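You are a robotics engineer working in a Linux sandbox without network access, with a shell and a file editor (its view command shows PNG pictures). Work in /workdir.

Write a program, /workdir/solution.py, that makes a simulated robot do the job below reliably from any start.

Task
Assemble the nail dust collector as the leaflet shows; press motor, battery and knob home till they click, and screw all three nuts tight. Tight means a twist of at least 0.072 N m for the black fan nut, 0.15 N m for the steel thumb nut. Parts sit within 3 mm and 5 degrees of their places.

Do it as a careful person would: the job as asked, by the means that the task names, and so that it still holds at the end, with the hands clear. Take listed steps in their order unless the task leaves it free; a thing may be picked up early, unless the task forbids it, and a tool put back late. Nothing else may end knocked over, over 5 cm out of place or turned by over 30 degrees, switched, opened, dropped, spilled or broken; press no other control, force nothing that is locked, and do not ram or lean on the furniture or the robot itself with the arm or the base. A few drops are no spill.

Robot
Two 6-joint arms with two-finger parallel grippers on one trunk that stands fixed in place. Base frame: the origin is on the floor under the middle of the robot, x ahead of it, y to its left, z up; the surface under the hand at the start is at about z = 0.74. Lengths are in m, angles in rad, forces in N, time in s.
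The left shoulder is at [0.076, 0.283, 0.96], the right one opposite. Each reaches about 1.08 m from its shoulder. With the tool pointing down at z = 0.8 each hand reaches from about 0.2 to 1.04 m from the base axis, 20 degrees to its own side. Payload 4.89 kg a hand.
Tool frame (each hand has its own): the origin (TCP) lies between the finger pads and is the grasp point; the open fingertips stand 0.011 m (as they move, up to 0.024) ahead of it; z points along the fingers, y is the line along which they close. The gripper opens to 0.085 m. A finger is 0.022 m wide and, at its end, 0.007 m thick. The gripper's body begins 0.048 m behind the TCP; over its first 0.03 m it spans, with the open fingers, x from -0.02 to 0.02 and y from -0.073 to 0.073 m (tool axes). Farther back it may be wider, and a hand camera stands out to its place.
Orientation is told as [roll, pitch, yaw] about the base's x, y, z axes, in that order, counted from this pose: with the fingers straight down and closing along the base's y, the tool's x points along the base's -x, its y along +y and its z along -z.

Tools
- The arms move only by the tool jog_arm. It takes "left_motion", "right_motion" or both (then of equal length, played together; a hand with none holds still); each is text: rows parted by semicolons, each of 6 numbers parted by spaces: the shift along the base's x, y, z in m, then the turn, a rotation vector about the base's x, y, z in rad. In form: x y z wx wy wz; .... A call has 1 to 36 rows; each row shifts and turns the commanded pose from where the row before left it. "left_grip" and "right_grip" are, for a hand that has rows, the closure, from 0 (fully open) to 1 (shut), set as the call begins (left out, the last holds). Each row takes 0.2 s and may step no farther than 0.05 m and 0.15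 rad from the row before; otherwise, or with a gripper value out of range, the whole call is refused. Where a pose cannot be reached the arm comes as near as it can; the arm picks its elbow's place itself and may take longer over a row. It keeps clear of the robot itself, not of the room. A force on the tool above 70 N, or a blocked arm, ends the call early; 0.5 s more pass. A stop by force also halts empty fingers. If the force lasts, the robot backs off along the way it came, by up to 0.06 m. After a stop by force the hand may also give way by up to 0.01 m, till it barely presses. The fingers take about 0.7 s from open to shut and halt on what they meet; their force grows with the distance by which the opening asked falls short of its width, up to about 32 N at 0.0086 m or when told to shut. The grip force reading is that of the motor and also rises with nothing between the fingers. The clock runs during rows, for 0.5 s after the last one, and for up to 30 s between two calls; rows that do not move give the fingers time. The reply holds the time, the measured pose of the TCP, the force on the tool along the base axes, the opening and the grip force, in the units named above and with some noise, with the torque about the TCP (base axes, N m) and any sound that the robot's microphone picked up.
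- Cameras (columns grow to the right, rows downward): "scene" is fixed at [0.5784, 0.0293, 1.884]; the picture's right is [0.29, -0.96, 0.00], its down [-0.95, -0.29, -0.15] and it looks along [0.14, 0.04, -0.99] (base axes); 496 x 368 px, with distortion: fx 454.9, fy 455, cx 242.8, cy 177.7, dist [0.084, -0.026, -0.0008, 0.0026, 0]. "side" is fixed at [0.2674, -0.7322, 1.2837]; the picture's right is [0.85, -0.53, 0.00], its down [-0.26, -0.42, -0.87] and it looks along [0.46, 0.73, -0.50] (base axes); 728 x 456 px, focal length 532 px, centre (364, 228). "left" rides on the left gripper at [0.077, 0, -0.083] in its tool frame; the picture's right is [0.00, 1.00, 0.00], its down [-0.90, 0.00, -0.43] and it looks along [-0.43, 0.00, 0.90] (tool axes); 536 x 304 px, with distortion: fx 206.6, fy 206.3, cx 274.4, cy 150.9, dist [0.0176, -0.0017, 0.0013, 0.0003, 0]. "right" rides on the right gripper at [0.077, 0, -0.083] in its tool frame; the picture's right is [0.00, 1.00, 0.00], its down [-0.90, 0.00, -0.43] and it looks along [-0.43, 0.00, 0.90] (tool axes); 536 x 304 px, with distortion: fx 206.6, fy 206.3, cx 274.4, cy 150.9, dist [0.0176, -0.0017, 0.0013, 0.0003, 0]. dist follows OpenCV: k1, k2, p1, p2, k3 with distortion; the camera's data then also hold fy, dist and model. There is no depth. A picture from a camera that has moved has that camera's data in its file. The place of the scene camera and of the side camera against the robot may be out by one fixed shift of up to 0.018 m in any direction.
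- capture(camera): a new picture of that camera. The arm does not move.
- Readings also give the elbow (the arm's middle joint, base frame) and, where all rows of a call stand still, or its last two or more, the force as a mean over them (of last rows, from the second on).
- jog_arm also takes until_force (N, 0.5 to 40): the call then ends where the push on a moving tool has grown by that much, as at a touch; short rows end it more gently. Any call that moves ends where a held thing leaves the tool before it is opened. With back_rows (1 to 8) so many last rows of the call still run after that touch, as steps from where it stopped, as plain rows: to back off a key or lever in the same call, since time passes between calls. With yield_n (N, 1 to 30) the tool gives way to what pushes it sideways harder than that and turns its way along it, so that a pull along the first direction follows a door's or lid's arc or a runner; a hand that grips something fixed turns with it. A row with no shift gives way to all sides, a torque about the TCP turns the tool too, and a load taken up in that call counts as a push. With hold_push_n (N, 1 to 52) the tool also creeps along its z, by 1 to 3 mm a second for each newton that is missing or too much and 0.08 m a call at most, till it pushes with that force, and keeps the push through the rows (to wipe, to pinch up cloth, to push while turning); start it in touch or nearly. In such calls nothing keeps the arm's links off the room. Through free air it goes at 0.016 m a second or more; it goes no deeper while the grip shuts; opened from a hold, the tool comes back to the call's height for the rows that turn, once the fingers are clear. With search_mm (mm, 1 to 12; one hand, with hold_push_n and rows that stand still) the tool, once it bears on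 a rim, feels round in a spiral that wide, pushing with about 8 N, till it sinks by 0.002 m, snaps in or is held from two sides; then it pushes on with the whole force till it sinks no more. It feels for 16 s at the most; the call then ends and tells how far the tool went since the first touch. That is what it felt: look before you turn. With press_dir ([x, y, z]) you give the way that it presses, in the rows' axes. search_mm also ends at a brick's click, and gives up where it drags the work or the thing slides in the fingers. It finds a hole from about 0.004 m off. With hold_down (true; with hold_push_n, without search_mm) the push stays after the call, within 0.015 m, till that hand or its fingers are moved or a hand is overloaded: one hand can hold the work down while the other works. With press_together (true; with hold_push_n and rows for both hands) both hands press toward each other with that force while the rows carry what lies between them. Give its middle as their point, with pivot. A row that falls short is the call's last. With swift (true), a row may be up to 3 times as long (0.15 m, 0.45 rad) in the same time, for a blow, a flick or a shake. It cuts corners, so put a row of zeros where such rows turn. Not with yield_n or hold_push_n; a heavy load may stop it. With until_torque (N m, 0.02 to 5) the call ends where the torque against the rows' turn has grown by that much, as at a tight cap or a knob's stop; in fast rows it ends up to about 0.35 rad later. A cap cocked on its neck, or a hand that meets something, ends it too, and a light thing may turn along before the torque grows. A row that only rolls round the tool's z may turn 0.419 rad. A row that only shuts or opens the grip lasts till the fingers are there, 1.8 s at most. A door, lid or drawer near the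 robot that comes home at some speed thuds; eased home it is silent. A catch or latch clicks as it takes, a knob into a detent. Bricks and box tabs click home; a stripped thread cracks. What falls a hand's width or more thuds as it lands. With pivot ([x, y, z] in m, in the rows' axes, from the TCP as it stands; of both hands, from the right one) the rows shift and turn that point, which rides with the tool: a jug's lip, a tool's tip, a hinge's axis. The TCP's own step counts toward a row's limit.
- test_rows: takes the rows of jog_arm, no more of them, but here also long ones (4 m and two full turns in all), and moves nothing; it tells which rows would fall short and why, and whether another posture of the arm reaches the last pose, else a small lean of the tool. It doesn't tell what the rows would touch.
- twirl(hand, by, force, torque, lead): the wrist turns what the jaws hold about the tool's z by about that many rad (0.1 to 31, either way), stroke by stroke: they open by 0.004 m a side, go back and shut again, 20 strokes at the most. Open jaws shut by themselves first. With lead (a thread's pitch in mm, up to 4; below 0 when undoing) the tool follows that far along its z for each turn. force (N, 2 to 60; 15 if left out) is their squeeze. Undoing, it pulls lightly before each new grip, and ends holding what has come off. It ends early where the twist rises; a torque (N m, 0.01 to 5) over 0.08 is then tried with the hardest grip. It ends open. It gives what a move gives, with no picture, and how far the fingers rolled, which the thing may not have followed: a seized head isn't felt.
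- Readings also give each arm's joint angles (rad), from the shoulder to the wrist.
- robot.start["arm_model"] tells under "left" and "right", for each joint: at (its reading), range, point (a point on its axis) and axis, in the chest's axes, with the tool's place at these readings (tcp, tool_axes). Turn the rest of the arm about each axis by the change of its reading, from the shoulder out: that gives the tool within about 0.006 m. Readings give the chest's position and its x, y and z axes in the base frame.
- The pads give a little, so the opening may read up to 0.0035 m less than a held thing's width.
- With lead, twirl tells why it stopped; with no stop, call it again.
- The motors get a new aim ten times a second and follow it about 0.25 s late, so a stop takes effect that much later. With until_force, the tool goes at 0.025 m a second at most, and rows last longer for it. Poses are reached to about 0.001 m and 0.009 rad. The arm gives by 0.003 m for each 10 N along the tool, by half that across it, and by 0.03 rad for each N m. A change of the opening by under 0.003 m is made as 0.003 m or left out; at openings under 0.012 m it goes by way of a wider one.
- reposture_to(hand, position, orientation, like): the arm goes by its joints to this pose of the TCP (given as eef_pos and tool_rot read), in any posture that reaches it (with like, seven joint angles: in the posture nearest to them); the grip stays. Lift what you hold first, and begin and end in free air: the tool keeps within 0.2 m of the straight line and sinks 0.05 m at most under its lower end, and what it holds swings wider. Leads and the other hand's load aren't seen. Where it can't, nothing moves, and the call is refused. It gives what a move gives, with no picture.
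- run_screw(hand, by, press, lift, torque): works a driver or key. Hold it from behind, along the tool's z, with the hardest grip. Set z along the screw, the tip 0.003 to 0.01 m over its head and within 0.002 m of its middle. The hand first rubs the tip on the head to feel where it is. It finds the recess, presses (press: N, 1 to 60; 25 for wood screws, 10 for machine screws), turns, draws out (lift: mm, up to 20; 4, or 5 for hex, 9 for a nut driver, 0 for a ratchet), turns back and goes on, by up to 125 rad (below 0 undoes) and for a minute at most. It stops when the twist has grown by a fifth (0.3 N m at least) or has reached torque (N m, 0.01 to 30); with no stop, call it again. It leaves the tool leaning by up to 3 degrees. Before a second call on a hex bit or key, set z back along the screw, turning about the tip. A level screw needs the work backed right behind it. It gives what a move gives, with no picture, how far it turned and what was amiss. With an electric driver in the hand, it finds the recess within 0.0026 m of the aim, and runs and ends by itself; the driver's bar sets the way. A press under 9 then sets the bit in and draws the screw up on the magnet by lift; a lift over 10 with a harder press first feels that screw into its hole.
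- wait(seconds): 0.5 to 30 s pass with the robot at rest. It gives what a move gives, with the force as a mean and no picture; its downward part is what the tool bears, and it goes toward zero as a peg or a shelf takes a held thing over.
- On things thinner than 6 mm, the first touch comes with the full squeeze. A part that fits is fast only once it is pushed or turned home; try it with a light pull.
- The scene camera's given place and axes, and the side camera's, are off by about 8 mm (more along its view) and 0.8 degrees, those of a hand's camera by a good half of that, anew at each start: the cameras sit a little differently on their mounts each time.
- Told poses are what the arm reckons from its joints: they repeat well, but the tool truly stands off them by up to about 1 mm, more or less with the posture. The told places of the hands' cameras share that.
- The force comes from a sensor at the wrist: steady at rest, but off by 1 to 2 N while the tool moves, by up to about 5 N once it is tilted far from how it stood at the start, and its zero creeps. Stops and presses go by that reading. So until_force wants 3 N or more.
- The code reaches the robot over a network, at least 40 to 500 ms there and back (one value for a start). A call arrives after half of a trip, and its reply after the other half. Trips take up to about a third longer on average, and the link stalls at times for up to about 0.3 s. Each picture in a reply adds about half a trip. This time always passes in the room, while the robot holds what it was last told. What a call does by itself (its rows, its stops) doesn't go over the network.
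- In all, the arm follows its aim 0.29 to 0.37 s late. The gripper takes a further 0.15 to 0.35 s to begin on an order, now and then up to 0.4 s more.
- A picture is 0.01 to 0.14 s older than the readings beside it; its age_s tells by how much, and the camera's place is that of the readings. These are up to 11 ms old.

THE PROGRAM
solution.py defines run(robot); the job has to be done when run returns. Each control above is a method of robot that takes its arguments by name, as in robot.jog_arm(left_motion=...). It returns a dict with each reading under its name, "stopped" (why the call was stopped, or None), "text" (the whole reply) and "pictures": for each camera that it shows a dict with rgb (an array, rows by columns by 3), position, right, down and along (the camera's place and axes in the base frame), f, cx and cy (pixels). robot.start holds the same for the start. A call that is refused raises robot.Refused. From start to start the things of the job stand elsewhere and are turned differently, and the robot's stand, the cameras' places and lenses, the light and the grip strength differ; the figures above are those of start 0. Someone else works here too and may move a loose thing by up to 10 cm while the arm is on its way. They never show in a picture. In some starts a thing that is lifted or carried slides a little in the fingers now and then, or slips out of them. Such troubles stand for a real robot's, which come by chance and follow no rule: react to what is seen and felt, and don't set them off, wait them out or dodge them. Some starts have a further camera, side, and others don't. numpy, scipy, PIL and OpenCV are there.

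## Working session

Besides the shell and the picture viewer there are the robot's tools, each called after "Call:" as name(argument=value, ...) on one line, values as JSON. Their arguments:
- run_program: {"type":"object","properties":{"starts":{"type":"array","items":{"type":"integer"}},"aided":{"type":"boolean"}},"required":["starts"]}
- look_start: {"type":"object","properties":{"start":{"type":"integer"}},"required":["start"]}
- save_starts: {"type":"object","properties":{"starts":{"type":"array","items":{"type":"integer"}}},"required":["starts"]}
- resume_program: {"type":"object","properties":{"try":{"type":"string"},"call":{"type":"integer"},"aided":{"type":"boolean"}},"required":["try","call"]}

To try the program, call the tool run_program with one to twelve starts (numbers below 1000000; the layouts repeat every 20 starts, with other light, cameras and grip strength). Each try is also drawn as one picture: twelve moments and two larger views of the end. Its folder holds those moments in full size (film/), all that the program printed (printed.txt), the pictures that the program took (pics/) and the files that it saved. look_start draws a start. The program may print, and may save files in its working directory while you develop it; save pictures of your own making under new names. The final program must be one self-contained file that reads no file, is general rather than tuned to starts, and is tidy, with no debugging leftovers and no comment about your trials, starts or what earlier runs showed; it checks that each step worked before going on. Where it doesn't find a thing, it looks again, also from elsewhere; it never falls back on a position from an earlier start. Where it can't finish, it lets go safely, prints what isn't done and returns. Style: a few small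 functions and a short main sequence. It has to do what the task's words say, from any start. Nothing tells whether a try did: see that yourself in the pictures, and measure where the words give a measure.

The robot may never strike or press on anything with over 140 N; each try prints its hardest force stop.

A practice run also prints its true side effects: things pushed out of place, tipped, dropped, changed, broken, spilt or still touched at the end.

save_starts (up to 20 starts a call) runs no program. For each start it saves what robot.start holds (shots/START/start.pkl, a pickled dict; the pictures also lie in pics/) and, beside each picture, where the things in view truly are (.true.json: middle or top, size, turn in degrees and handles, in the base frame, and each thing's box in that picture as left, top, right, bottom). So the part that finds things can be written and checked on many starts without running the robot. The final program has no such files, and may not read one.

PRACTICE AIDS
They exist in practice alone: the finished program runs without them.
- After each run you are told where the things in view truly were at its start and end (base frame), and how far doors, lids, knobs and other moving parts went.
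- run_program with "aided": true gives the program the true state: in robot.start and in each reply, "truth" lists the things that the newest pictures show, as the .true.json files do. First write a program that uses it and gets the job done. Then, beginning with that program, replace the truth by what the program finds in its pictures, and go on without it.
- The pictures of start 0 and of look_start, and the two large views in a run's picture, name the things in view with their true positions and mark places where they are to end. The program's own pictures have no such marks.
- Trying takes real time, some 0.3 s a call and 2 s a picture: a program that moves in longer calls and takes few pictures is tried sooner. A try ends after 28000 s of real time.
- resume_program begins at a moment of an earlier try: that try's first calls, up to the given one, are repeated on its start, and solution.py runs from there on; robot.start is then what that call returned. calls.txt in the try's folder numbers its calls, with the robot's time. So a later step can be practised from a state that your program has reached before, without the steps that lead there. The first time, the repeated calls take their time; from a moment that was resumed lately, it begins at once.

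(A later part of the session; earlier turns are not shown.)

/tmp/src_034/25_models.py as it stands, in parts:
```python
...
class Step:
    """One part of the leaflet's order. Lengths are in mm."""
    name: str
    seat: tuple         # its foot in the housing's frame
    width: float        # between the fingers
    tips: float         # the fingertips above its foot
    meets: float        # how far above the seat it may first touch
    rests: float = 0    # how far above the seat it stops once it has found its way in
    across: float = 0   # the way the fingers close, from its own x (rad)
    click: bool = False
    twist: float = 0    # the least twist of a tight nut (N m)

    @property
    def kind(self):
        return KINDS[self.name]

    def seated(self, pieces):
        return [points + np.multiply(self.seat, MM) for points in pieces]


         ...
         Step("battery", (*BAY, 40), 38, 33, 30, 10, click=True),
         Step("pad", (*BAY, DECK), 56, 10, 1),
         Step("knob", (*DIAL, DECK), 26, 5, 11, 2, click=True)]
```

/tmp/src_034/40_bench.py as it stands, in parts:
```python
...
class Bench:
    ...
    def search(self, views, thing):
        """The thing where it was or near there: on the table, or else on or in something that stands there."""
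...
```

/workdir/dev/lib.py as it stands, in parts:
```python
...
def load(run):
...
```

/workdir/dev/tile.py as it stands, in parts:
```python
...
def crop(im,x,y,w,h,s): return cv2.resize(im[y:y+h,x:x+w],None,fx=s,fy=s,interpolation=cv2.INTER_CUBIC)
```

```bash
cd /workdir && cat > /tmp/padm.py <<'EOF'
import glob, json, cv2, numpy as np, re
for run in ('034_start141','034_start139','034_start140','034_start138','034_start133'):
    for f in sorted(glob.glob(f'runs/{run}/pics/*.png'), key=lambda s:int(re.search(r'pics/(\d+)',s).group(1)))[-45:]:
        j=json.load(open(f[:-3]+'json'))
        if not 0.93<j['position'][2]<0.95: continue
        im=cv2.imread(f).astype(float); b,g,r=im[...,0],im[...,1],im[...,2]
        m=((r>1.15*g)&(b>1.0*g)&(r>25)).astype(np.uint8)
        m=cv2.morphologyEx(cv2.morphologyEx(m,cv2.MORPH_CLOSE,np.ones((3,3))),cv2.MORPH_OPEN,np.ones((5,5)))
        n,l,st,c=cv2.connectedComponentsWithStats(m)
        if n<2: continue
        k=1+np.argmax(st[1:,4])
        if st[k,4]<12000: continue
        M=l==k; x0=int(c[k][0]); cols=M[:,x0-20:x0+20]
        top=np.mean([np.argmax(q) for q in cols.T]); bot=np.mean([304-np.argmax(q[::-1]) for q in cols.T])
        print(run,f.split('/')[-1],'cam z',j['position'][2],'top %.1f bottom %.1f width %.1f area %d'%(top,bot,np.sort(M.sum(1))[-15:].mean(),st[k,4]))
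EOF
./py /tmp/padm.py; awk '$1>=660' runs/034_start139/calls.txt | awk '{printf "%s:%.1f%s ", $1, $2-p, ($4=="capture"?"C":""); p=$2}' | cut -c1-900
```

```text
034_start141 785_right.png cam z 0.941 top 109.0 bottom 273.0 width 120.4 area 17275
034_start141 796_right.png cam z 0.9412 top 109.3 bottom 273.0 width 120.0 area 17355
034_start141 806_right.png cam z 0.9415 top 109.1 bottom 272.9 width 121.3 area 17340
034_start141 852_right.png cam z 0.9412 top 111.0 bottom 277.9 width 123.8 area 17510
034_start139 737_right.png cam z 0.9414 top 105.0 bottom 255.0 width 108.7 area 13178
034_start139 748_right.png cam z 0.9419 top 105.0 bottom 255.4 width 108.7 area 13270
034_start139 795_left.png cam z 0.9418 top 114.0 bottom 266.4 width 111.9 area 12983
034_start140 705_right.png cam z 0.9406 top 110.8 bottom 259.4 width 107.9 area 13708
034_start138 665_right.png cam z 0.9412 top 102.4 bottom 261.8 width 118.3 area 16571
034_start133 704_right.png cam z 0.9413 top 116.0 bottom 285.1 width 128.1 area 17178
660:1105.9 661:1.7 662:0.9 663:0.1C 664:1.1 665:2.6 666:0.9 667:1.9 668:1.4 669:5.0 670:1.3 671:0.9 672:0.1C 673:2.1 674:1.1 675:1.9 676:17.3 677:1.7 678:1.6 679:1.1 680:1.3 681:0.9 682:0.1C 683:1.9 684:1.1 685:1.6 686:17.3 687:2.0 688:1.5 689:1.1 690:1.4 691:0.9 692:0.0C 693:1.8 694:1.2 695:1.7 696:4.8 697:1.7 698:1.3 699:1.4 700:4.4 701:2.9 702:1.1 703:1.9 704:1.7 705:2.0 706:3.5 707:3.7 708:0.9 709:0.1C 710:3.2 711:0.9 712:0.0C 713:4.0 714:1.1 715:0.9 716:0.1C 717:1.2 718:3.7 719:1.1 720:1.0 721:0.0C 722:1.2 723:2.5 724:0.9 725:0.1C 726:2.3 727:1.7 728:0.9 729:0.1C 730:1.1 731:2.5 732:1.0 733:2.1 734:1.2 735:4.5 736:1.3 737:0.9 738:0.1C 739:2.2 740:1.1 741:2.1 742:1.7 743:1.6 744:2.1 745:0.9 746:0.1C 747:3.2 748:0.9 749:0.1C 750:4.0 751:1.2 752:0.9 753:0.1C 754:1.1 755:3.7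 756:1.1 757:1.0 758:0.0C 759:1.2 760:2.5 761:0.9 762:0.2C 763:2.6 764:1.7 765:0.9 766:0.1C 767:1.2 768:2.5 769:0.
```

```bash
cd /workdir && sed -i 's/Step("pad", (\*BAY, DECK), 56, 10, 1),/Step("pad", (*BAY, DECK), 56, 10, 1, 4),/; s/rests: float = 0    # how far above the seat it stops once it has found its way in/rests: float = 0    # how far above the seat it may stop once it has found its way in/' src/25_models.py && ./mk && diff /tmp/solution_034.py solution.py; grep -n "\.rests" solution.py; cp solution.py /tmp/solution_038.py
```

```text
616c616
<     rests: float = 0    # how far above the seat it stops once it has found its way in
---
>     rests: float = 0    # how far above the seat it may stop once it has found its way in
637c637
<          Step("pad", (*BAY, DECK), 56, 10, 1),
---
>          Step("pad", (*BAY, DECK), 56, 10, 1, 4),
1071:        area, seat = place[:2] + [[-0.15], [0.15]], self.seat(step).moved(Z * step.rests * MM)
1373:        if lower(hand, step, tool.moved(aside)) > step.rests + 2:
1375:        if height(hand, tool) < step.rests + 2.4:
1381:    if step.rests + 2 < lower(hand, step, tool) < step.meets - 2.5:
1383:    if height(hand, tool) > step.rests + 2:
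1398:        if height(hand, tool) < step.rests + 2.4:
```

Call:
run_program(starts=[139,141,143,144,145,146,147,148,149,150,151,152])

```text
start 139: the program ran to its end; ended at 1237 s after 736 calls; force stops 0; side effects: none; picture: runs/038_start139/film.png
truly, at the start (base frame, m): dust collector housing middle [0.669, -0.013, 0.79], turned -91.0 degrees; fan impeller middle [0.675, 0.191, 0.761], turned -92.0 degrees; pleated filter middle [0.761, 0.337, 0.759], turned 85.0 degrees; copper grille middle [0.663, -0.25, 0.764], turned -90.0 degrees; wrist pad middle [0.755, -0.397, 0.762], turned -146.0 degrees; fan motor middle [0.543, 0.334, 0.77], turned -92.0 degrees; black fan nut middle [0.588, 0.378, 0.755], turned -166.0 degrees; steel thumb nut middle [0.503, -0.438, 0.752], turned 146.0 degrees; steel thumb nut middle [0.444, -0.248, 0.747], turned -30.0 degrees; battery pack middle [0.527, -0.363, 0.77], turned -56.0 degrees; speed knob middle [0.594, 0.228, 0.756], turned -172.0 degrees; right dust collector parts board middle [0.623, -0.302, 0.744], turned -90.0 degrees; left dust collector parts board middle [0.616, 0.261, 0.744], turned -92.0 degrees; dust collector leaflet middle [0.878, 0.035, 0.873], turned -89.0 degrees
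truly, at the end (base frame, m): dust collector housing middle [0.667, -0.014, 0.79], turned -90.0 degrees; fan impeller middle [0.667, 0.028, 0.769], turned -91.0 degrees; pleated filter middle [0.667, 0.028, 0.813], turned 90.0 degrees; copper grille middle [0.667, 0.028, 0.826], turned -90.0 degrees; wrist pad middle [0.691, -0.087, 0.825], turned -90.0 degrees; fan motor middle [0.667, 0.028, 0.77], turned -90.0 degrees; black fan nut middle [0.667, 0.028, 0.789], turned -51.0 degrees; steel thumb nut middle [0.74, 0.028, 0.836], turned 179.0 degrees; steel thumb nut middle [0.594, 0.028, 0.836], turned 87.0 degrees; battery pack middle [0.691, -0.086, 0.802], turned -90.0 degrees; speed knob middle [0.612, -0.086, 0.818], turned -169.0 degrees; right dust collector parts board middle [0.623, -0.302, 0.744], turned -90.0 degrees; left dust collector parts board middle [0.616, 0.261, 0.744], turned -92.0 degrees

start 141: the program ran to its end; ended at 1724 s after 976 calls; force stops 0; side effects: none; picture: runs/038_start141/film.png
truly, at the start (base frame, m): dust collector housing middle [0.771, 0.029, 0.79], turned -104.0 degrees; fan impeller middle [0.835, 0.264, 0.761], turned -90.0 degrees; pleated filter middle [0.912, 0.441, 0.759], turned 62.0 degrees; copper grille middle [0.813, -0.2, 0.764], turned -90.0 degrees; wrist pad middle [0.753, -0.342, 0.762], turned -79.0 degrees; fan motor middle [0.713, 0.443, 0.77], turned -23.0 degrees; black fan nut middle [0.756, 0.315, 0.755], turned -56.0 degrees; steel thumb nut middle [0.651, -0.169, 0.754], turned -78.0 degrees; steel thumb nut middle [0.498, -0.356, 0.747], turned 173.0 degrees; battery pack middle [0.625, -0.282, 0.767], turned 10.0 degrees; speed knob middle [0.731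, 0.382, 0.756], turned -144.0 degrees; left dust collector parts board middle [0.773, 0.332, 0.744], turned -90.0 degrees; right dust collector parts board middle [0.773, -0.252, 0.744], turned -90.0 degrees
truly, at the end (base frame, m): dust collector housing middle [0.769, 0.029, 0.79], turned -104.0 degrees; fan impeller middle [0.779, 0.07, 0.769], turned -105.0 degrees; pleated filter middle [0.78, 0.069, 0.813], turned 76.0 degrees; copper grille middle [0.78, 0.07, 0.826], turned 76.0 degrees; wrist pad middle [0.774, -0.047, 0.825], turned -104.0 degrees; fan motor middle [0.779, 0.07, 0.77], turned -14.0 degrees; black fan nut middle [0.779, 0.07, 0.789], turned 56.0 degrees; steel thumb nut middle [0.85, 0.052, 0.836], turned 39.0 degrees; steel thumb nut middle [0.709, 0.088, 0.836], turned -74.0 degrees; battery pack middle [0.775, -0.046, 0.802], turned 75.0 degrees; speed knob middle [0.698, -0.027, 0.818], turned 179.0 degrees; left dust collector parts board middle [0.773, 0.332, 0.744], turned -90.0 degrees
Beginning the step again: the filter slipped out.
Beginning the step again: the pad slipped out.
Beginning the step again: the knob slipped out.
Beginning the step again: the knob does not find its way in.

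start 143: the program ran to its end; ended at 1432 s after 705 calls; force stops 0; side effects: none; picture: runs/038_start143/film.png
truly, at the start (base frame, m): dust collector housing middle [0.66, 0.077, 0.79], turned -84.0 degrees; fan impeller middle [0.735, 0.314, 0.761], turned -90.0 degrees; pleated filter middle [0.764, 0.461, 0.76], turned -70.0 degrees; copper grille middle [0.713, -0.15, 0.764], turned -90.0 degrees; wrist pad middle [0.742, -0.306, 0.762], turned 96.0 degrees; fan motor middle [0.593, 0.267, 0.77], turned 100.0 degrees; black fan nut middle [0.613, 0.434, 0.755], turned -179.0 degrees; steel thumb nut middle [0.59, -0.158, 0.754], turned 176.0 degrees; steel thumb nut middle [0.47, -0.229, 0.747], turned 97.0 degrees; battery pack middle [0.52, -0.169, 0.767], turned -64.0 degrees; speed knob middle [0.601, 0.517, 0.754], turned 39.0 degrees; right dust collector parts board middle [0.673, -0.202, 0.744], turned -90.0 degrees; left dust collector parts board middle [0.673, 0.382, 0.744], turned -90.0 degrees
truly, at the end (base frame, m): dust collector housing middle [0.658, 0.075, 0.79], turned -84.0 degrees; fan impeller middle [0.654, 0.117, 0.769], turned -84.0 degrees; pleated filter middle [0.654, 0.118, 0.813], turned -84.0 degrees; copper grille middle [0.654, 0.117, 0.826], turned 96.0 degrees; wrist pad middle [0.689, 0.006, 0.825], turned 96.0 degrees; fan motor middle [0.653, 0.117, 0.77], turned 96.0 degrees; black fan nut middle [0.653, 0.117, 0.789], turned -65.0 degrees; steel thumb nut middle [0.581, 0.109, 0.836], turned -95.0 degrees; steel thumb nut middle [0.726, 0.125, 0.836], turned -167.0 degrees; battery pack middle [0.69, 0.006, 0.802], turned -84.0 degrees; speed knob middle [0.611, -0.002, 0.818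], turned 134.0 degrees; left dust collector parts board middle [0.673, 0.382, 0.744], turned -90.0 degrees; right dust collector parts board middle [0.673, -0.202, 0.744], turned -90.0 degrees

start 144: the program ran to its end; ended at 1210 s after 683 calls; force stops 0; side effects: none; picture: runs/038_start144/film.png
truly, at the start (base frame, m): dust collector housing middle [0.599, -0.005, 0.79], turned -89.0 degrees; fan impeller middle [0.685, 0.214, 0.761], turned -90.0 degrees; pleated filter middle [0.762, 0.371, 0.759], turned -139.0 degrees; copper grille middle [0.663, -0.25, 0.764], turned -90.0 degrees; wrist pad middle [0.642, -0.419, 0.762], turned 161.0 degrees; fan motor middle [0.54, 0.375, 0.77], turned 83.0 degrees; black fan nut middle [0.589, 0.222, 0.755], turned -21.0 degrees; steel thumb nut middle [0.532, -0.329, 0.754], turned -50.0 degrees; steel thumb nut middle [0.439, -0.29, 0.747], turned 0.0 degrees; battery pack middle [0.538, -0.22, 0.77], turned 10.0 degrees; speed knob middle [0.614, 0.341, 0.756], turned 13.0 degrees; right dust collector parts board middle [0.623, -0.302, 0.744], turned -90.0 degrees; left dust collector parts board middle [0.623, 0.282, 0.744], turned -90.0 degrees; dust collector leaflet middle [0.876, -0.025, 0.873], turned -90.0 degrees
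truly, at the end (base frame, m): dust collector housing middle [0.595, -0.005, 0.79], turned -89.0 degrees; fan impeller middle [0.594, 0.037, 0.769], turned -89.0 degrees; pleated filter middle [0.595, 0.036, 0.813], turned -88.0 degrees; copper grille middle [0.594, 0.037, 0.826], turned 92.0 degrees; wrist pad middle [0.621, -0.077, 0.825], turned 91.0 degrees; fan motor middle [0.594, 0.037, 0.77], turned 91.0 degrees; black fan nut middle [0.594, 0.037, 0.789], turned 96.0 degrees; steel thumb nut middle [0.521, 0.035, 0.836], turned 67.0 degrees; steel thumb nut middle [0.667, 0.039, 0.836], turned 112.0 degrees; battery pack middle [0.621, -0.077, 0.802], turned 91.0 degrees; speed knob middle [0.542, -0.079, 0.818], turned 12.0 degrees; right dust collector parts board middle [0.623, -0.302, 0.744], turned -90.0 degrees; left dust collector parts board middle [0.623, 0.282, 0.744], turned -90.0 degrees

start 145: the program ran to its end; ended at 1618 s after 733 calls; force stops 0; side effects: none; picture: runs/038_start145/film.png
truly, at the start (base frame, m): dust collector housing middle [0.672, 0.056, 0.79], turned -91.0 degrees; fan impeller middle [0.71, 0.284, 0.761], turned 2.0 degrees; pleated filter middle [0.773, 0.447, 0.76], turned 49.0 degrees; copper grille middle [0.713, -0.2, 0.764], turned -90.0 degrees; wrist pad middle [0.747, -0.385, 0.762], turned 144.0 degrees; fan motor middle [0.623, 0.435, 0.77], turned -76.0 degrees; black fan nut middle [0.593, 0.211, 0.755], turned -99.0 degrees; steel thumb nut middle [0.421, -0.249, 0.747], turned 55.0 degrees; steel thumb nut middle [0.535, -0.233, 0.751], turned -76.0 degrees; battery pack middle [0.499, -0.374, 0.759], turned 6.0 degrees; speed knob middle [0.61, 0.26, 0.756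], turned -90.0 degrees; right dust collector parts board middle [0.673, -0.252, 0.744], turned -90.0 degrees; left dust collector parts board middle [0.673, 0.332, 0.744], turned -90.0 degrees
truly, at the end (base frame, m): dust collector housing middle [0.669, 0.056, 0.79], turned -90.0 degrees; fan impeller middle [0.669, 0.097, 0.769], turned -1.0 degrees; pleated filter middle [0.669, 0.097, 0.813], turned 90.0 degrees; copper grille middle [0.669, 0.098, 0.826], turned -90.0 degrees; wrist pad middle [0.693, -0.017, 0.825], turned 90.0 degrees; fan motor middle [0.669, 0.097, 0.77], turned -90.0 degrees; black fan nut middle [0.669, 0.097, 0.789], turned 77.0 degrees; steel thumb nut middle [0.596, 0.097, 0.836], turned 171.0 degrees; steel thumb nut middle [0.742, 0.098, 0.836], turned 50.0 degrees; battery pack middle [0.693, -0.016, 0.802], turned 90.0 degrees; speed knob middle [0.614, -0.017, 0.818], turned -89.0 degrees; left dust collector parts board middle [0.673, 0.332, 0.744], turned -90.0 degrees; right dust collector parts board middle [0.673, -0.252, 0.744], turned -90.0 degrees

start 146: the program ran to its end; ended at 1191 s after 700 calls; force stops 0; side effects: none; picture: runs/038_start146/film.png
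truly, at the start (base frame, m): dust collector housing middle [0.648, -0.026, 0.79], turned -92.0 degrees; fan impeller middle [0.723, 0.21, 0.761], turned -89.0 degrees; pleated filter middle [0.732, 0.381, 0.76], turned -131.0 degrees; copper grille middle [0.713, -0.25, 0.764], turned -90.0 degrees; wrist pad middle [0.76, -0.438, 0.762], turned 146.0 degrees; fan motor middle [0.604, 0.284, 0.77], turned -12.0 degrees; black fan nut middle [0.626, 0.149, 0.755], turned -12.0 degrees; steel thumb nut middle [0.417, -0.239, 0.747], turned 93.0 degrees; steel thumb nut middle [0.465, -0.228, 0.747], turned 65.0 degrees; battery pack middle [0.571, -0.456, 0.766], turned 83.0 degrees; speed knob middle [0.573, 0.401, 0.756], turned -77.0 degrees; left dust collector parts board middle [0.66, 0.277, 0.744], turned -89.0 degrees; right dust collector parts board middle [0.673, -0.302, 0.744], turned -90.0 degrees
truly, at the end (base frame, m): dust collector housing middle [0.646, -0.027, 0.79], turned -91.0 degrees; fan impeller middle [0.647, 0.015, 0.769], turned -92.0 degrees; pleated filter middle [0.647, 0.015, 0.813], turned -91.0 degrees; copper grille middle [0.647, 0.015, 0.826], turned -91.0 degrees; wrist pad middle [0.669, -0.1, 0.825], turned 89.0 degrees; fan motor middle [0.646, 0.015, 0.77], turned -1.0 degrees; steel thumb nut middle [0.574, 0.016, 0.836], turned -151.0 degrees; steel thumb nut middle [0.72, 0.013, 0.836], turned -175.0 degrees; battery pack middle [0.669, -0.1, 0.802], turned 89.0 degrees; speed knob middle [0.59, -0.098, 0.818], turned -79.0 degrees; left dust collector parts board middle [0.66, 0.277, 0.744], turned -89.0 degrees; right dust collector parts board middle [0.673, -0.302, 0.744], turned -90.0 degrees

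start 147: the program ran to its end; ended at 1400 s after 778 calls; force stops 0; side effects: none; picture: runs/038_start147/film.png
truly, at the start (base frame, m): dust collector housing middle [0.631, 0.0, 0.79], turned -81.0 degrees; fan impeller middle [0.678, 0.21, 0.761], turned -90.0 degrees; pleated filter middle [0.747, 0.386, 0.76], turned -29.0 degrees; copper grille middle [0.663, -0.25, 0.764], turned -90.0 degrees; wrist pad middle [0.727, -0.442, 0.761], turned -27.0 degrees; fan motor middle [0.542, 0.423, 0.767], turned -9.0 degrees; black fan nut middle [0.603, 0.376, 0.755], turned -53.0 degrees; steel thumb nut middle [0.533, -0.291, 0.754], turned 13.0 degrees; steel thumb nut middle [0.484, -0.288, 0.751], turned -121.0 degrees; battery pack middle [0.436, -0.454, 0.762], turned 43.0 degrees; speed knob middle [0.576, 0.224, 0.756], turned 131.0 degrees; right dust collector parts board middle [0.623, -0.302, 0.744], turned -90.0 degrees; left dust collector parts board middle [0.616, 0.277, 0.744], turned -90.0 degrees; dust collector leaflet middle [0.87, -0.006, 0.873], turned -92.0 degrees
truly, at the end (base frame, m): dust collector housing middle [0.63, 0.0, 0.79], turned -81.0 degrees; fan impeller middle [0.623, 0.042, 0.769], turned -82.0 degrees; pleated filter middle [0.623, 0.042, 0.813], turned -81.0 degrees; copper grille middle [0.623, 0.042, 0.826], turned 99.0 degrees; wrist pad middle [0.665, -0.067, 0.825], turned -81.0 degrees; fan motor middle [0.623, 0.042, 0.77], turned -81.0 degrees; black fan nut middle [0.623, 0.042, 0.789], turned 67.0 degrees; steel thumb nut middle [0.551, 0.03, 0.836], turned 108.0 degrees; steel thumb nut middle [0.695, 0.054, 0.836], turned -1.0 degrees; battery pack middle [0.665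, -0.067, 0.802], turned 99.0 degrees; speed knob middle [0.587, -0.079, 0.818], turned 135.0 degrees; right dust collector parts board middle [0.623, -0.302, 0.744], turned -90.0 degrees; left dust collector parts board middle [0.616, 0.277, 0.744], turned -90.0 degrees

start 148: the program ran to its end; ended at 1203 s after 704 calls; force stops 0; side effects: none; picture: runs/038_start148/film.png
truly, at the start (base frame, m): dust collector housing middle [0.625, -0.013, 0.79], turned -87.0 degrees; fan impeller middle [0.664, 0.186, 0.761], turned -67.0 degrees; pleated filter middle [0.682, 0.36, 0.76], turned -116.0 degrees; copper grille middle [0.646, -0.243, 0.764], turned -89.0 degrees; wrist pad middle [0.659, -0.4, 0.762], turned 15.0 degrees; fan motor middle [0.539, 0.329, 0.77], turned -111.0 degrees; black fan nut middle [0.561, 0.252, 0.755], turned -30.0 degrees; steel thumb nut middle [0.433, -0.335, 0.747], turned 145.0 degrees; steel thumb nut middle [0.491, -0.306, 0.754], turned 150.0 degrees; battery pack middle [0.456, -0.394, 0.767], turned 88.0 degrees; speed knob middle [0.541, 0.208, 0.756], turned -89.0 degrees; right dust collector parts board middle [0.606, -0.296, 0.744], turned -89.0 degrees; left dust collector parts board middle [0.616, 0.279, 0.744], turned -89.0 degrees; dust collector leaflet middle [0.872, -0.1, 0.873], turned -90.0 degrees; square teal gel bottle middle [0.744, -0.322, 1.5], turned -90.0 degrees
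truly, at the end (base frame, m): dust collector housing middle [0.623, -0.013, 0.79], turned -86.0 degrees; fan impeller middle [0.62, 0.029, 0.769], turned -42.0 degrees; pleated filter middle [0.62, 0.029, 0.813], turned -86.0 degrees; copper grille middle [0.62, 0.029, 0.826], turned -87.0 degrees; wrist pad middle [0.651, -0.084, 0.825], turned 94.0 degrees; fan motor middle [0.62, 0.028, 0.77], turned -86.0 degrees; black fan nut middle [0.62, 0.028, 0.789], turned 78.0 degrees; steel thumb nut middle [0.693, 0.033, 0.836], turned -45.0 degrees; steel thumb nut middle [0.547, 0.024, 0.836], turned -94.0 degrees; battery pack middle [0.651, -0.084, 0.802], turned 94.0 degrees; speed knob middle [0.572, -0.089, 0.818], turned -89.0 degrees; right dust collector parts board middle [0.606, -0.296, 0.744], turned -89.0 degrees; left dust collector parts board middle [0.616, 0.279, 0.744], turned -89.0 degrees

start 149: the program ran to its end; ended at 1515 s after 886 calls; force stops 0; side effects: none; picture: runs/038_start149/film.png
truly, at the start (base frame, m): dust collector housing middle [0.707, -0.027, 0.79], turned -87.0 degrees; fan impeller middle [0.785, 0.214, 0.761], turned -90.0 degrees; pleated filter middle [0.827, 0.422, 0.759], turned -85.0 degrees; copper grille middle [0.754, -0.248, 0.764], turned -177.0 degrees; wrist pad middle [0.795, -0.435, 0.762], turned -128.0 degrees; fan motor middle [0.682, 0.309, 0.77], turned -178.0 degrees; black fan nut middle [0.64, 0.419, 0.751], turned -43.0 degrees; steel thumb nut middle [0.63, -0.337, 0.754], turned 138.0 degrees; steel thumb nut middle [0.585, -0.391, 0.751], turned 49.0 degrees; battery pack middle [0.623, -0.465, 0.766], turned 27.0 degrees; speed knob middle [0.674, 0.163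, 0.756], turned -95.0 degrees; left dust collector parts board middle [0.723, 0.282, 0.744], turned -90.0 degrees; right dust collector parts board middle [0.723, -0.302, 0.744], turned -90.0 degrees
truly, at the end (base frame, m): dust collector housing middle [0.705, -0.027, 0.79], turned -87.0 degrees; fan impeller middle [0.703, 0.015, 0.769], turned -87.0 degrees; pleated filter middle [0.703, 0.015, 0.813], turned 94.0 degrees; copper grille middle [0.703, 0.015, 0.826], turned 93.0 degrees; wrist pad middle [0.734, -0.098, 0.825], turned -87.0 degrees; fan motor middle [0.703, 0.015, 0.77], turned -177.0 degrees; black fan nut middle [0.703, 0.015, 0.789], turned 135.0 degrees; steel thumb nut middle [0.63, 0.01, 0.836], turned -111.0 degrees; steel thumb nut middle [0.776, 0.019, 0.836], turned 160.0 degrees; battery pack middle [0.734, -0.098, 0.802], turned 93.0 degrees; speed knob middle [0.655, -0.102, 0.818], turned -89.0 degrees; right dust collector parts board middle [0.723, -0.302, 0.744], turned -90.0 degrees; left dust collector parts board middle [0.723, 0.282, 0.744], turned -90.0 degrees
Beginning the step again: the thumb_nut slipped out.
Beginning the step again: the battery slipped out.

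start 150: the program ran to its end; ended at 1307 s after 679 calls; force stops 0; side effects: none; picture: runs/038_start150/film.png
truly, at the start (base frame, m): dust collector housing middle [0.629, -0.018, 0.79], turned -93.0 degrees; fan impeller middle [0.561, 0.232, 0.761], turned -20.0 degrees; pleated filter middle [0.745, 0.366, 0.76], turned 117.0 degrees; copper grille middle [0.663, -0.25, 0.764], turned -90.0 degrees; wrist pad middle [0.75, -0.405, 0.762], turned 24.0 degrees; fan motor middle [0.57, 0.347, 0.77], turned 37.0 degrees; black fan nut middle [0.623, 0.396, 0.755], turned 171.0 degrees; steel thumb nut middle [0.453, -0.456, 0.747], turned -171.0 degrees; steel thumb nut middle [0.547, -0.252, 0.754], turned -167.0 degrees; battery pack middle [0.431, -0.238, 0.762], turned 84.0 degrees; speed knob middle [0.627, 0.325, 0.756], turned 91.0 degrees; right dust collector parts board middle [0.623, -0.302, 0.744], turned -90.0 degrees; left dust collector parts board middle [0.623, 0.282, 0.744], turned -90.0 degrees; dust collector leaflet middle [0.88, -0.023, 0.873], turned -90.0 degrees
truly, at the end (base frame, m): dust collector housing middle [0.627, -0.019, 0.79], turned -92.0 degrees; fan impeller middle [0.629, 0.022, 0.769], turned -4.0 degrees; pleated filter middle [0.629, 0.022, 0.813], turned 88.0 degrees; copper grille middle [0.629, 0.023, 0.826], turned -93.0 degrees; wrist pad middle [0.648, -0.093, 0.825], turned 87.0 degrees; fan motor middle [0.629, 0.023, 0.77], turned -3.0 degrees; black fan nut middle [0.629, 0.023, 0.789], turned -77.0 degrees; steel thumb nut middle [0.702, 0.02, 0.836], turned -53.0 degrees; steel thumb nut middle [0.556, 0.026, 0.836], turned -57.0 degrees; battery pack middle [0.648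, -0.092, 0.802], turned 87.0 degrees; speed knob middle [0.569, -0.089, 0.818], turned 92.0 degrees; right dust collector parts board middle [0.623, -0.302, 0.744], turned -90.0 degrees; left dust collector parts board middle [0.623, 0.282, 0.744], turned -90.0 degrees

start 151: the program ran to its end; ended at 1330 s after 702 calls; force stops 0; side effects: none; picture: runs/038_start151/film.png
truly, at the start (base frame, m): dust collector housing middle [0.6, -0.03, 0.79], turned -88.0 degrees; fan impeller middle [0.691, 0.185, 0.761], turned 11.0 degrees; pleated filter middle [0.684, 0.404, 0.76], turned -41.0 degrees; copper grille middle [0.656, -0.244, 0.764], turned -89.0 degrees; wrist pad middle [0.643, -0.402, 0.762], turned 168.0 degrees; fan motor middle [0.547, 0.352, 0.77], turned -90.0 degrees; black fan nut middle [0.58, 0.243, 0.755], turned -134.0 degrees; steel thumb nut middle [0.501, -0.234, 0.754], turned -1.0 degrees; steel thumb nut middle [0.509, -0.432, 0.753], turned -89.0 degrees; battery pack middle [0.378, -0.267, 0.762], turned -3.0 degrees; speed knob middle [0.571, 0.182, 0.756], turned 156.0 degrees; right dust collector parts board middle [0.617, -0.296, 0.744], turned -89.0 degrees; left dust collector parts board middle [0.622, 0.282, 0.744], turned -90.0 degrees; dust collector leaflet middle [0.883, -0.026, 0.873], turned -89.0 degrees
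truly, at the end (base frame, m): dust collector housing middle [0.599, -0.031, 0.79], turned -87.0 degrees; fan impeller middle [0.597, 0.011, 0.769], turned 2.0 degrees; pleated filter middle [0.597, 0.011, 0.813], turned -87.0 degrees; copper grille middle [0.597, 0.011, 0.826], turned -88.0 degrees; wrist pad middle [0.626, -0.102, 0.825], turned 93.0 degrees; fan motor middle [0.597, 0.011, 0.77], turned -87.0 degrees; black fan nut middle [0.597, 0.011, 0.789], turned -19.0 degrees; steel thumb nut middle [0.524, 0.008, 0.836], turned 111.0 degrees; steel thumb nut middle [0.67, 0.014, 0.836], turned 111.0 degrees; battery pack middle [0.626, -0.102, 0.802], turned -87.0 degrees; speed knob middle [0.547, -0.105, 0.818], turned 159.0 degrees; right dust collector parts board middle [0.617, -0.296, 0.744], turned -89.0 degrees; left dust collector parts board middle [0.622, 0.282, 0.744], turned -90.0 degrees

start 152: the program ran to its end; ended at 1371 s after 760 calls; force stops 0; side effects: none; picture: runs/038_start152/film.png
truly, at the start (base frame, m): dust collector housing middle [0.67, 0.033, 0.79], turned -84.0 degrees; fan impeller middle [0.735, 0.264, 0.761], turned -90.0 degrees; pleated filter middle [0.801, 0.445, 0.76], turned -53.0 degrees; copper grille middle [0.713, -0.2, 0.764], turned -90.0 degrees; wrist pad middle [0.712, -0.391, 0.761], turned 93.0 degrees; fan motor middle [0.598, 0.447, 0.77], turned -11.0 degrees; black fan nut middle [0.637, 0.356, 0.755], turned 28.0 degrees; steel thumb nut middle [0.467, -0.226, 0.747], turned -147.0 degrees; steel thumb nut middle [0.537, -0.332, 0.752], turned -83.0 degrees; battery pack middle [0.567, -0.407, 0.766], turned 79.0 degrees; speed knob middle [0.59, 0.34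, 0.756], turned -2.0 degrees; right dust collector parts board middle [0.673, -0.252, 0.744], turned -90.0 degrees; left dust collector parts board middle [0.673, 0.332, 0.744], turned -90.0 degrees; dust collector leaflet middle [0.935, 0.05, 0.873], turned -90.0 degrees
truly, at the end (base frame, m): dust collector housing middle [0.668, 0.033, 0.79], turned -83.0 degrees; fan impeller middle [0.663, 0.075, 0.769], turned -84.0 degrees; pleated filter middle [0.663, 0.075, 0.813], turned -83.0 degrees; copper grille middle [0.663, 0.075, 0.826], turned -83.0 degrees; wrist pad middle [0.7, -0.036, 0.825], turned 97.0 degrees; fan motor middle [0.663, 0.075, 0.77], turned 7.0 degrees; black fan nut middle [0.663, 0.075, 0.789], turned 134.0 degrees; steel thumb nut middle [0.59, 0.066, 0.836], turned -37.0 degrees; steel thumb nut middle [0.735, 0.084, 0.836], turned 35.0 degrees; battery pack middle [0.7, -0.035, 0.802], turned 97.0 degrees; speed knob middle [0.622, -0.045, 0.818], turned -1.0 degrees; left dust collector parts board middle [0.673, 0.332, 0.744], turned -90.0 degrees; right dust collector parts board middle [0.673, -0.252, 0.744], turned -90.0 degrees
Beginning the step again: the grille was missed.
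```

```bash
cd /workdir && cmp solution.py runs/038_start152/solution.py && echo "same file as ran"; grep -n -i -E "debug|trial|start [0-9]|open\(|pickle|truth|import " solution.py; cat > /tmp/nut146.py <<'EOF'
import glob, json, re, cv2, numpy as np
from PIL import Image, ImageDraw
fs=sorted(glob.glob('/workdir/runs/038_start146/pics/*.png'), key=lambda s:int(re.search(r'pics/(\d+)',s).group(1)))
keep=[]
for f in fs:
    j=json.load(open(f[:-3]+'json')); d=np.array([0.646,0.015,0.79])-j['position']
    if np.linalg.norm(d)>0.3 or d@j['along']<0.85*np.linalg.norm(d): continue
    u=j['cx']+j['f']*(d@j['right'])/(d@j['along']); v=j['cy']+j['f']*(d@j['down'])/(d@j['along'])
    im=Image.open(f).convert('RGB').crop((int(u)-70,int(v)-70,int(u)+70,int(v)+70)); a=np.asarray(im).astype(float)
    if ((a[...,2]>1.5*a[...,0])&(a[...,2]>1.2*a[...,1])).mean()>0.04:
        im=im.resize((320,320),Image.LANCZOS); ImageDraw.Draw(im).text((4,4),f.split('/')[-1],fill=(255,255,0)); keep.append(im)
keep=keep[:8]; W=Image.new('RGB',(320*4,320*((len(keep)+3)//4)))
for i,im in enumerate(keep): W.paste(im,(320*(i%4),320*(i//4)))
W.save('/tmp/nut146.png')
EOF
./py /tmp/nut146.py
```

```text
same file as ran
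6:import math
7:from dataclasses import dataclass, replace
8:from functools import cache, cached_property
9:from itertools import product
11:import cv2
12:import numpy as np
13:from scipy.optimize import differential_evolution
14:from scipy.spatial import ConvexHull
15:from scipy.spatial.transform import Rotation
```

View /tmp/nut146.png

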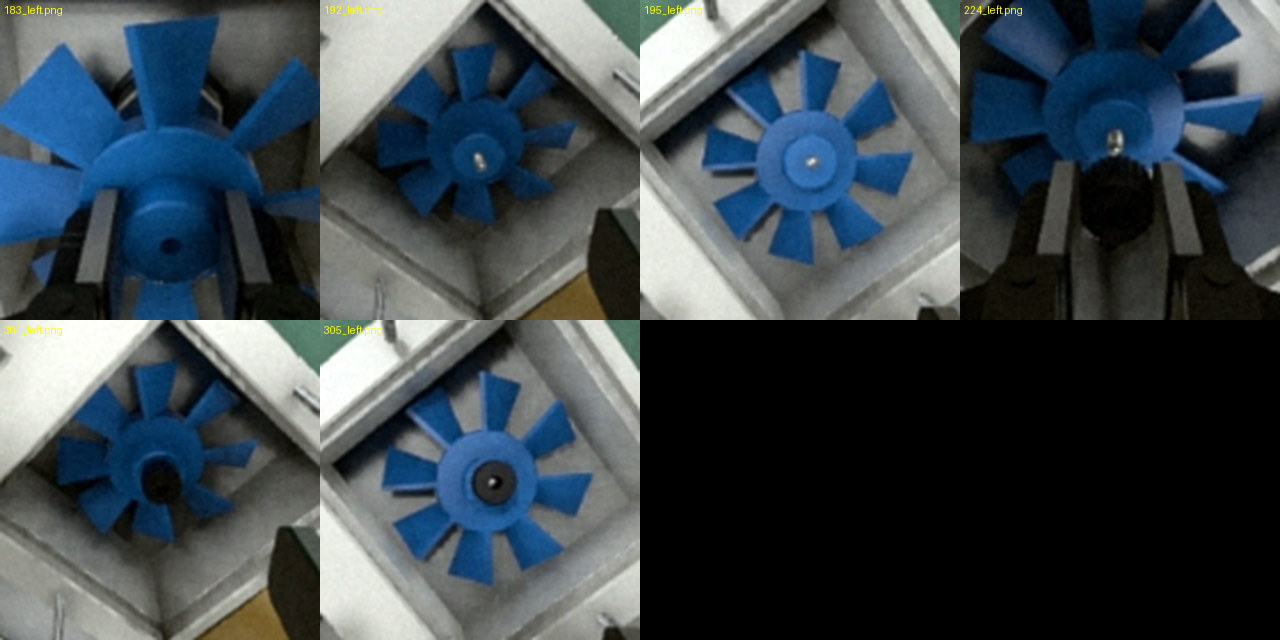

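View /workdir/runs/038_start146/film.png

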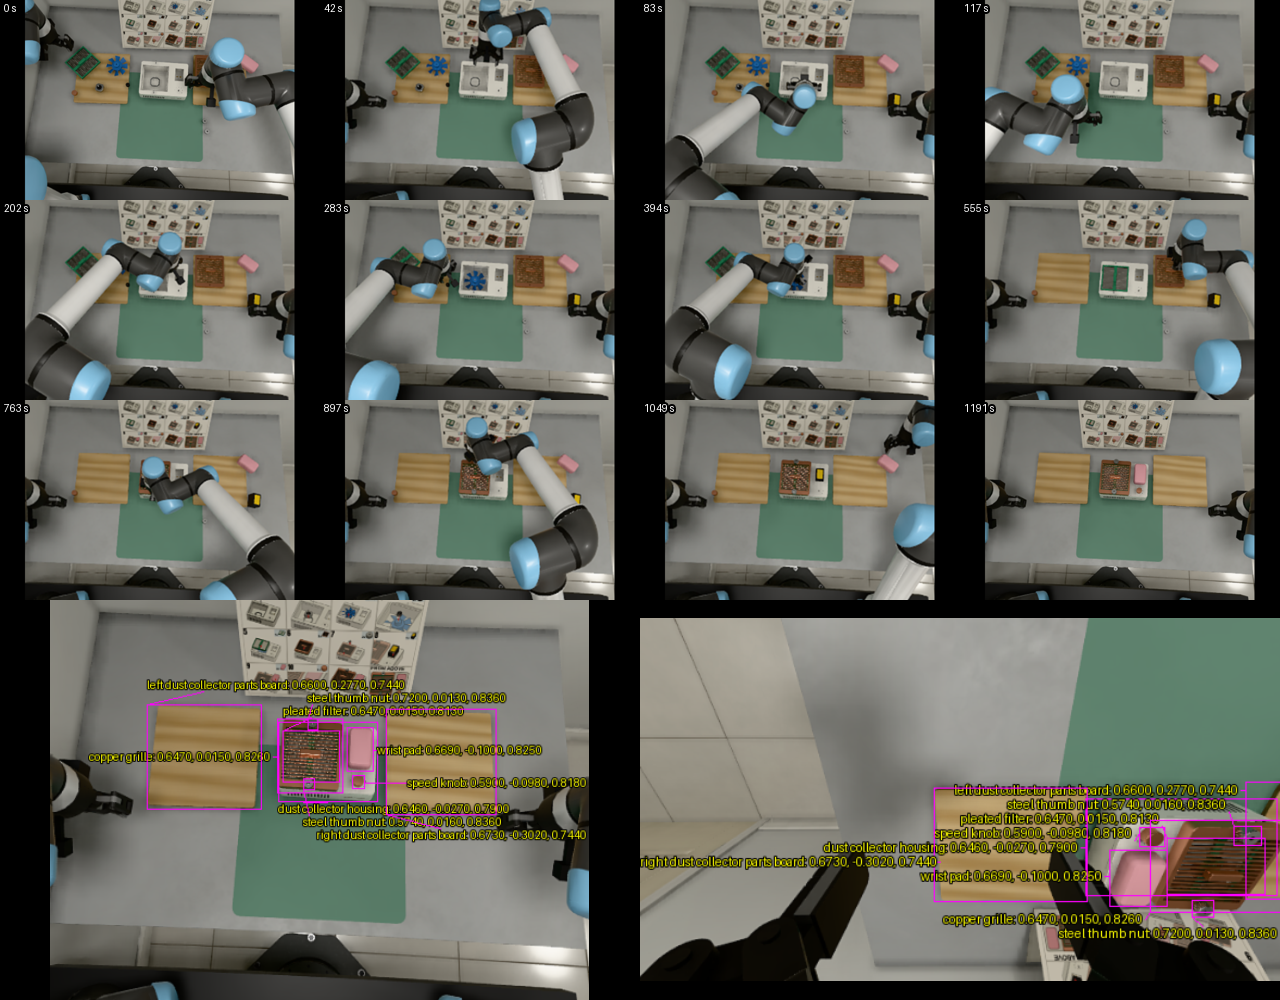

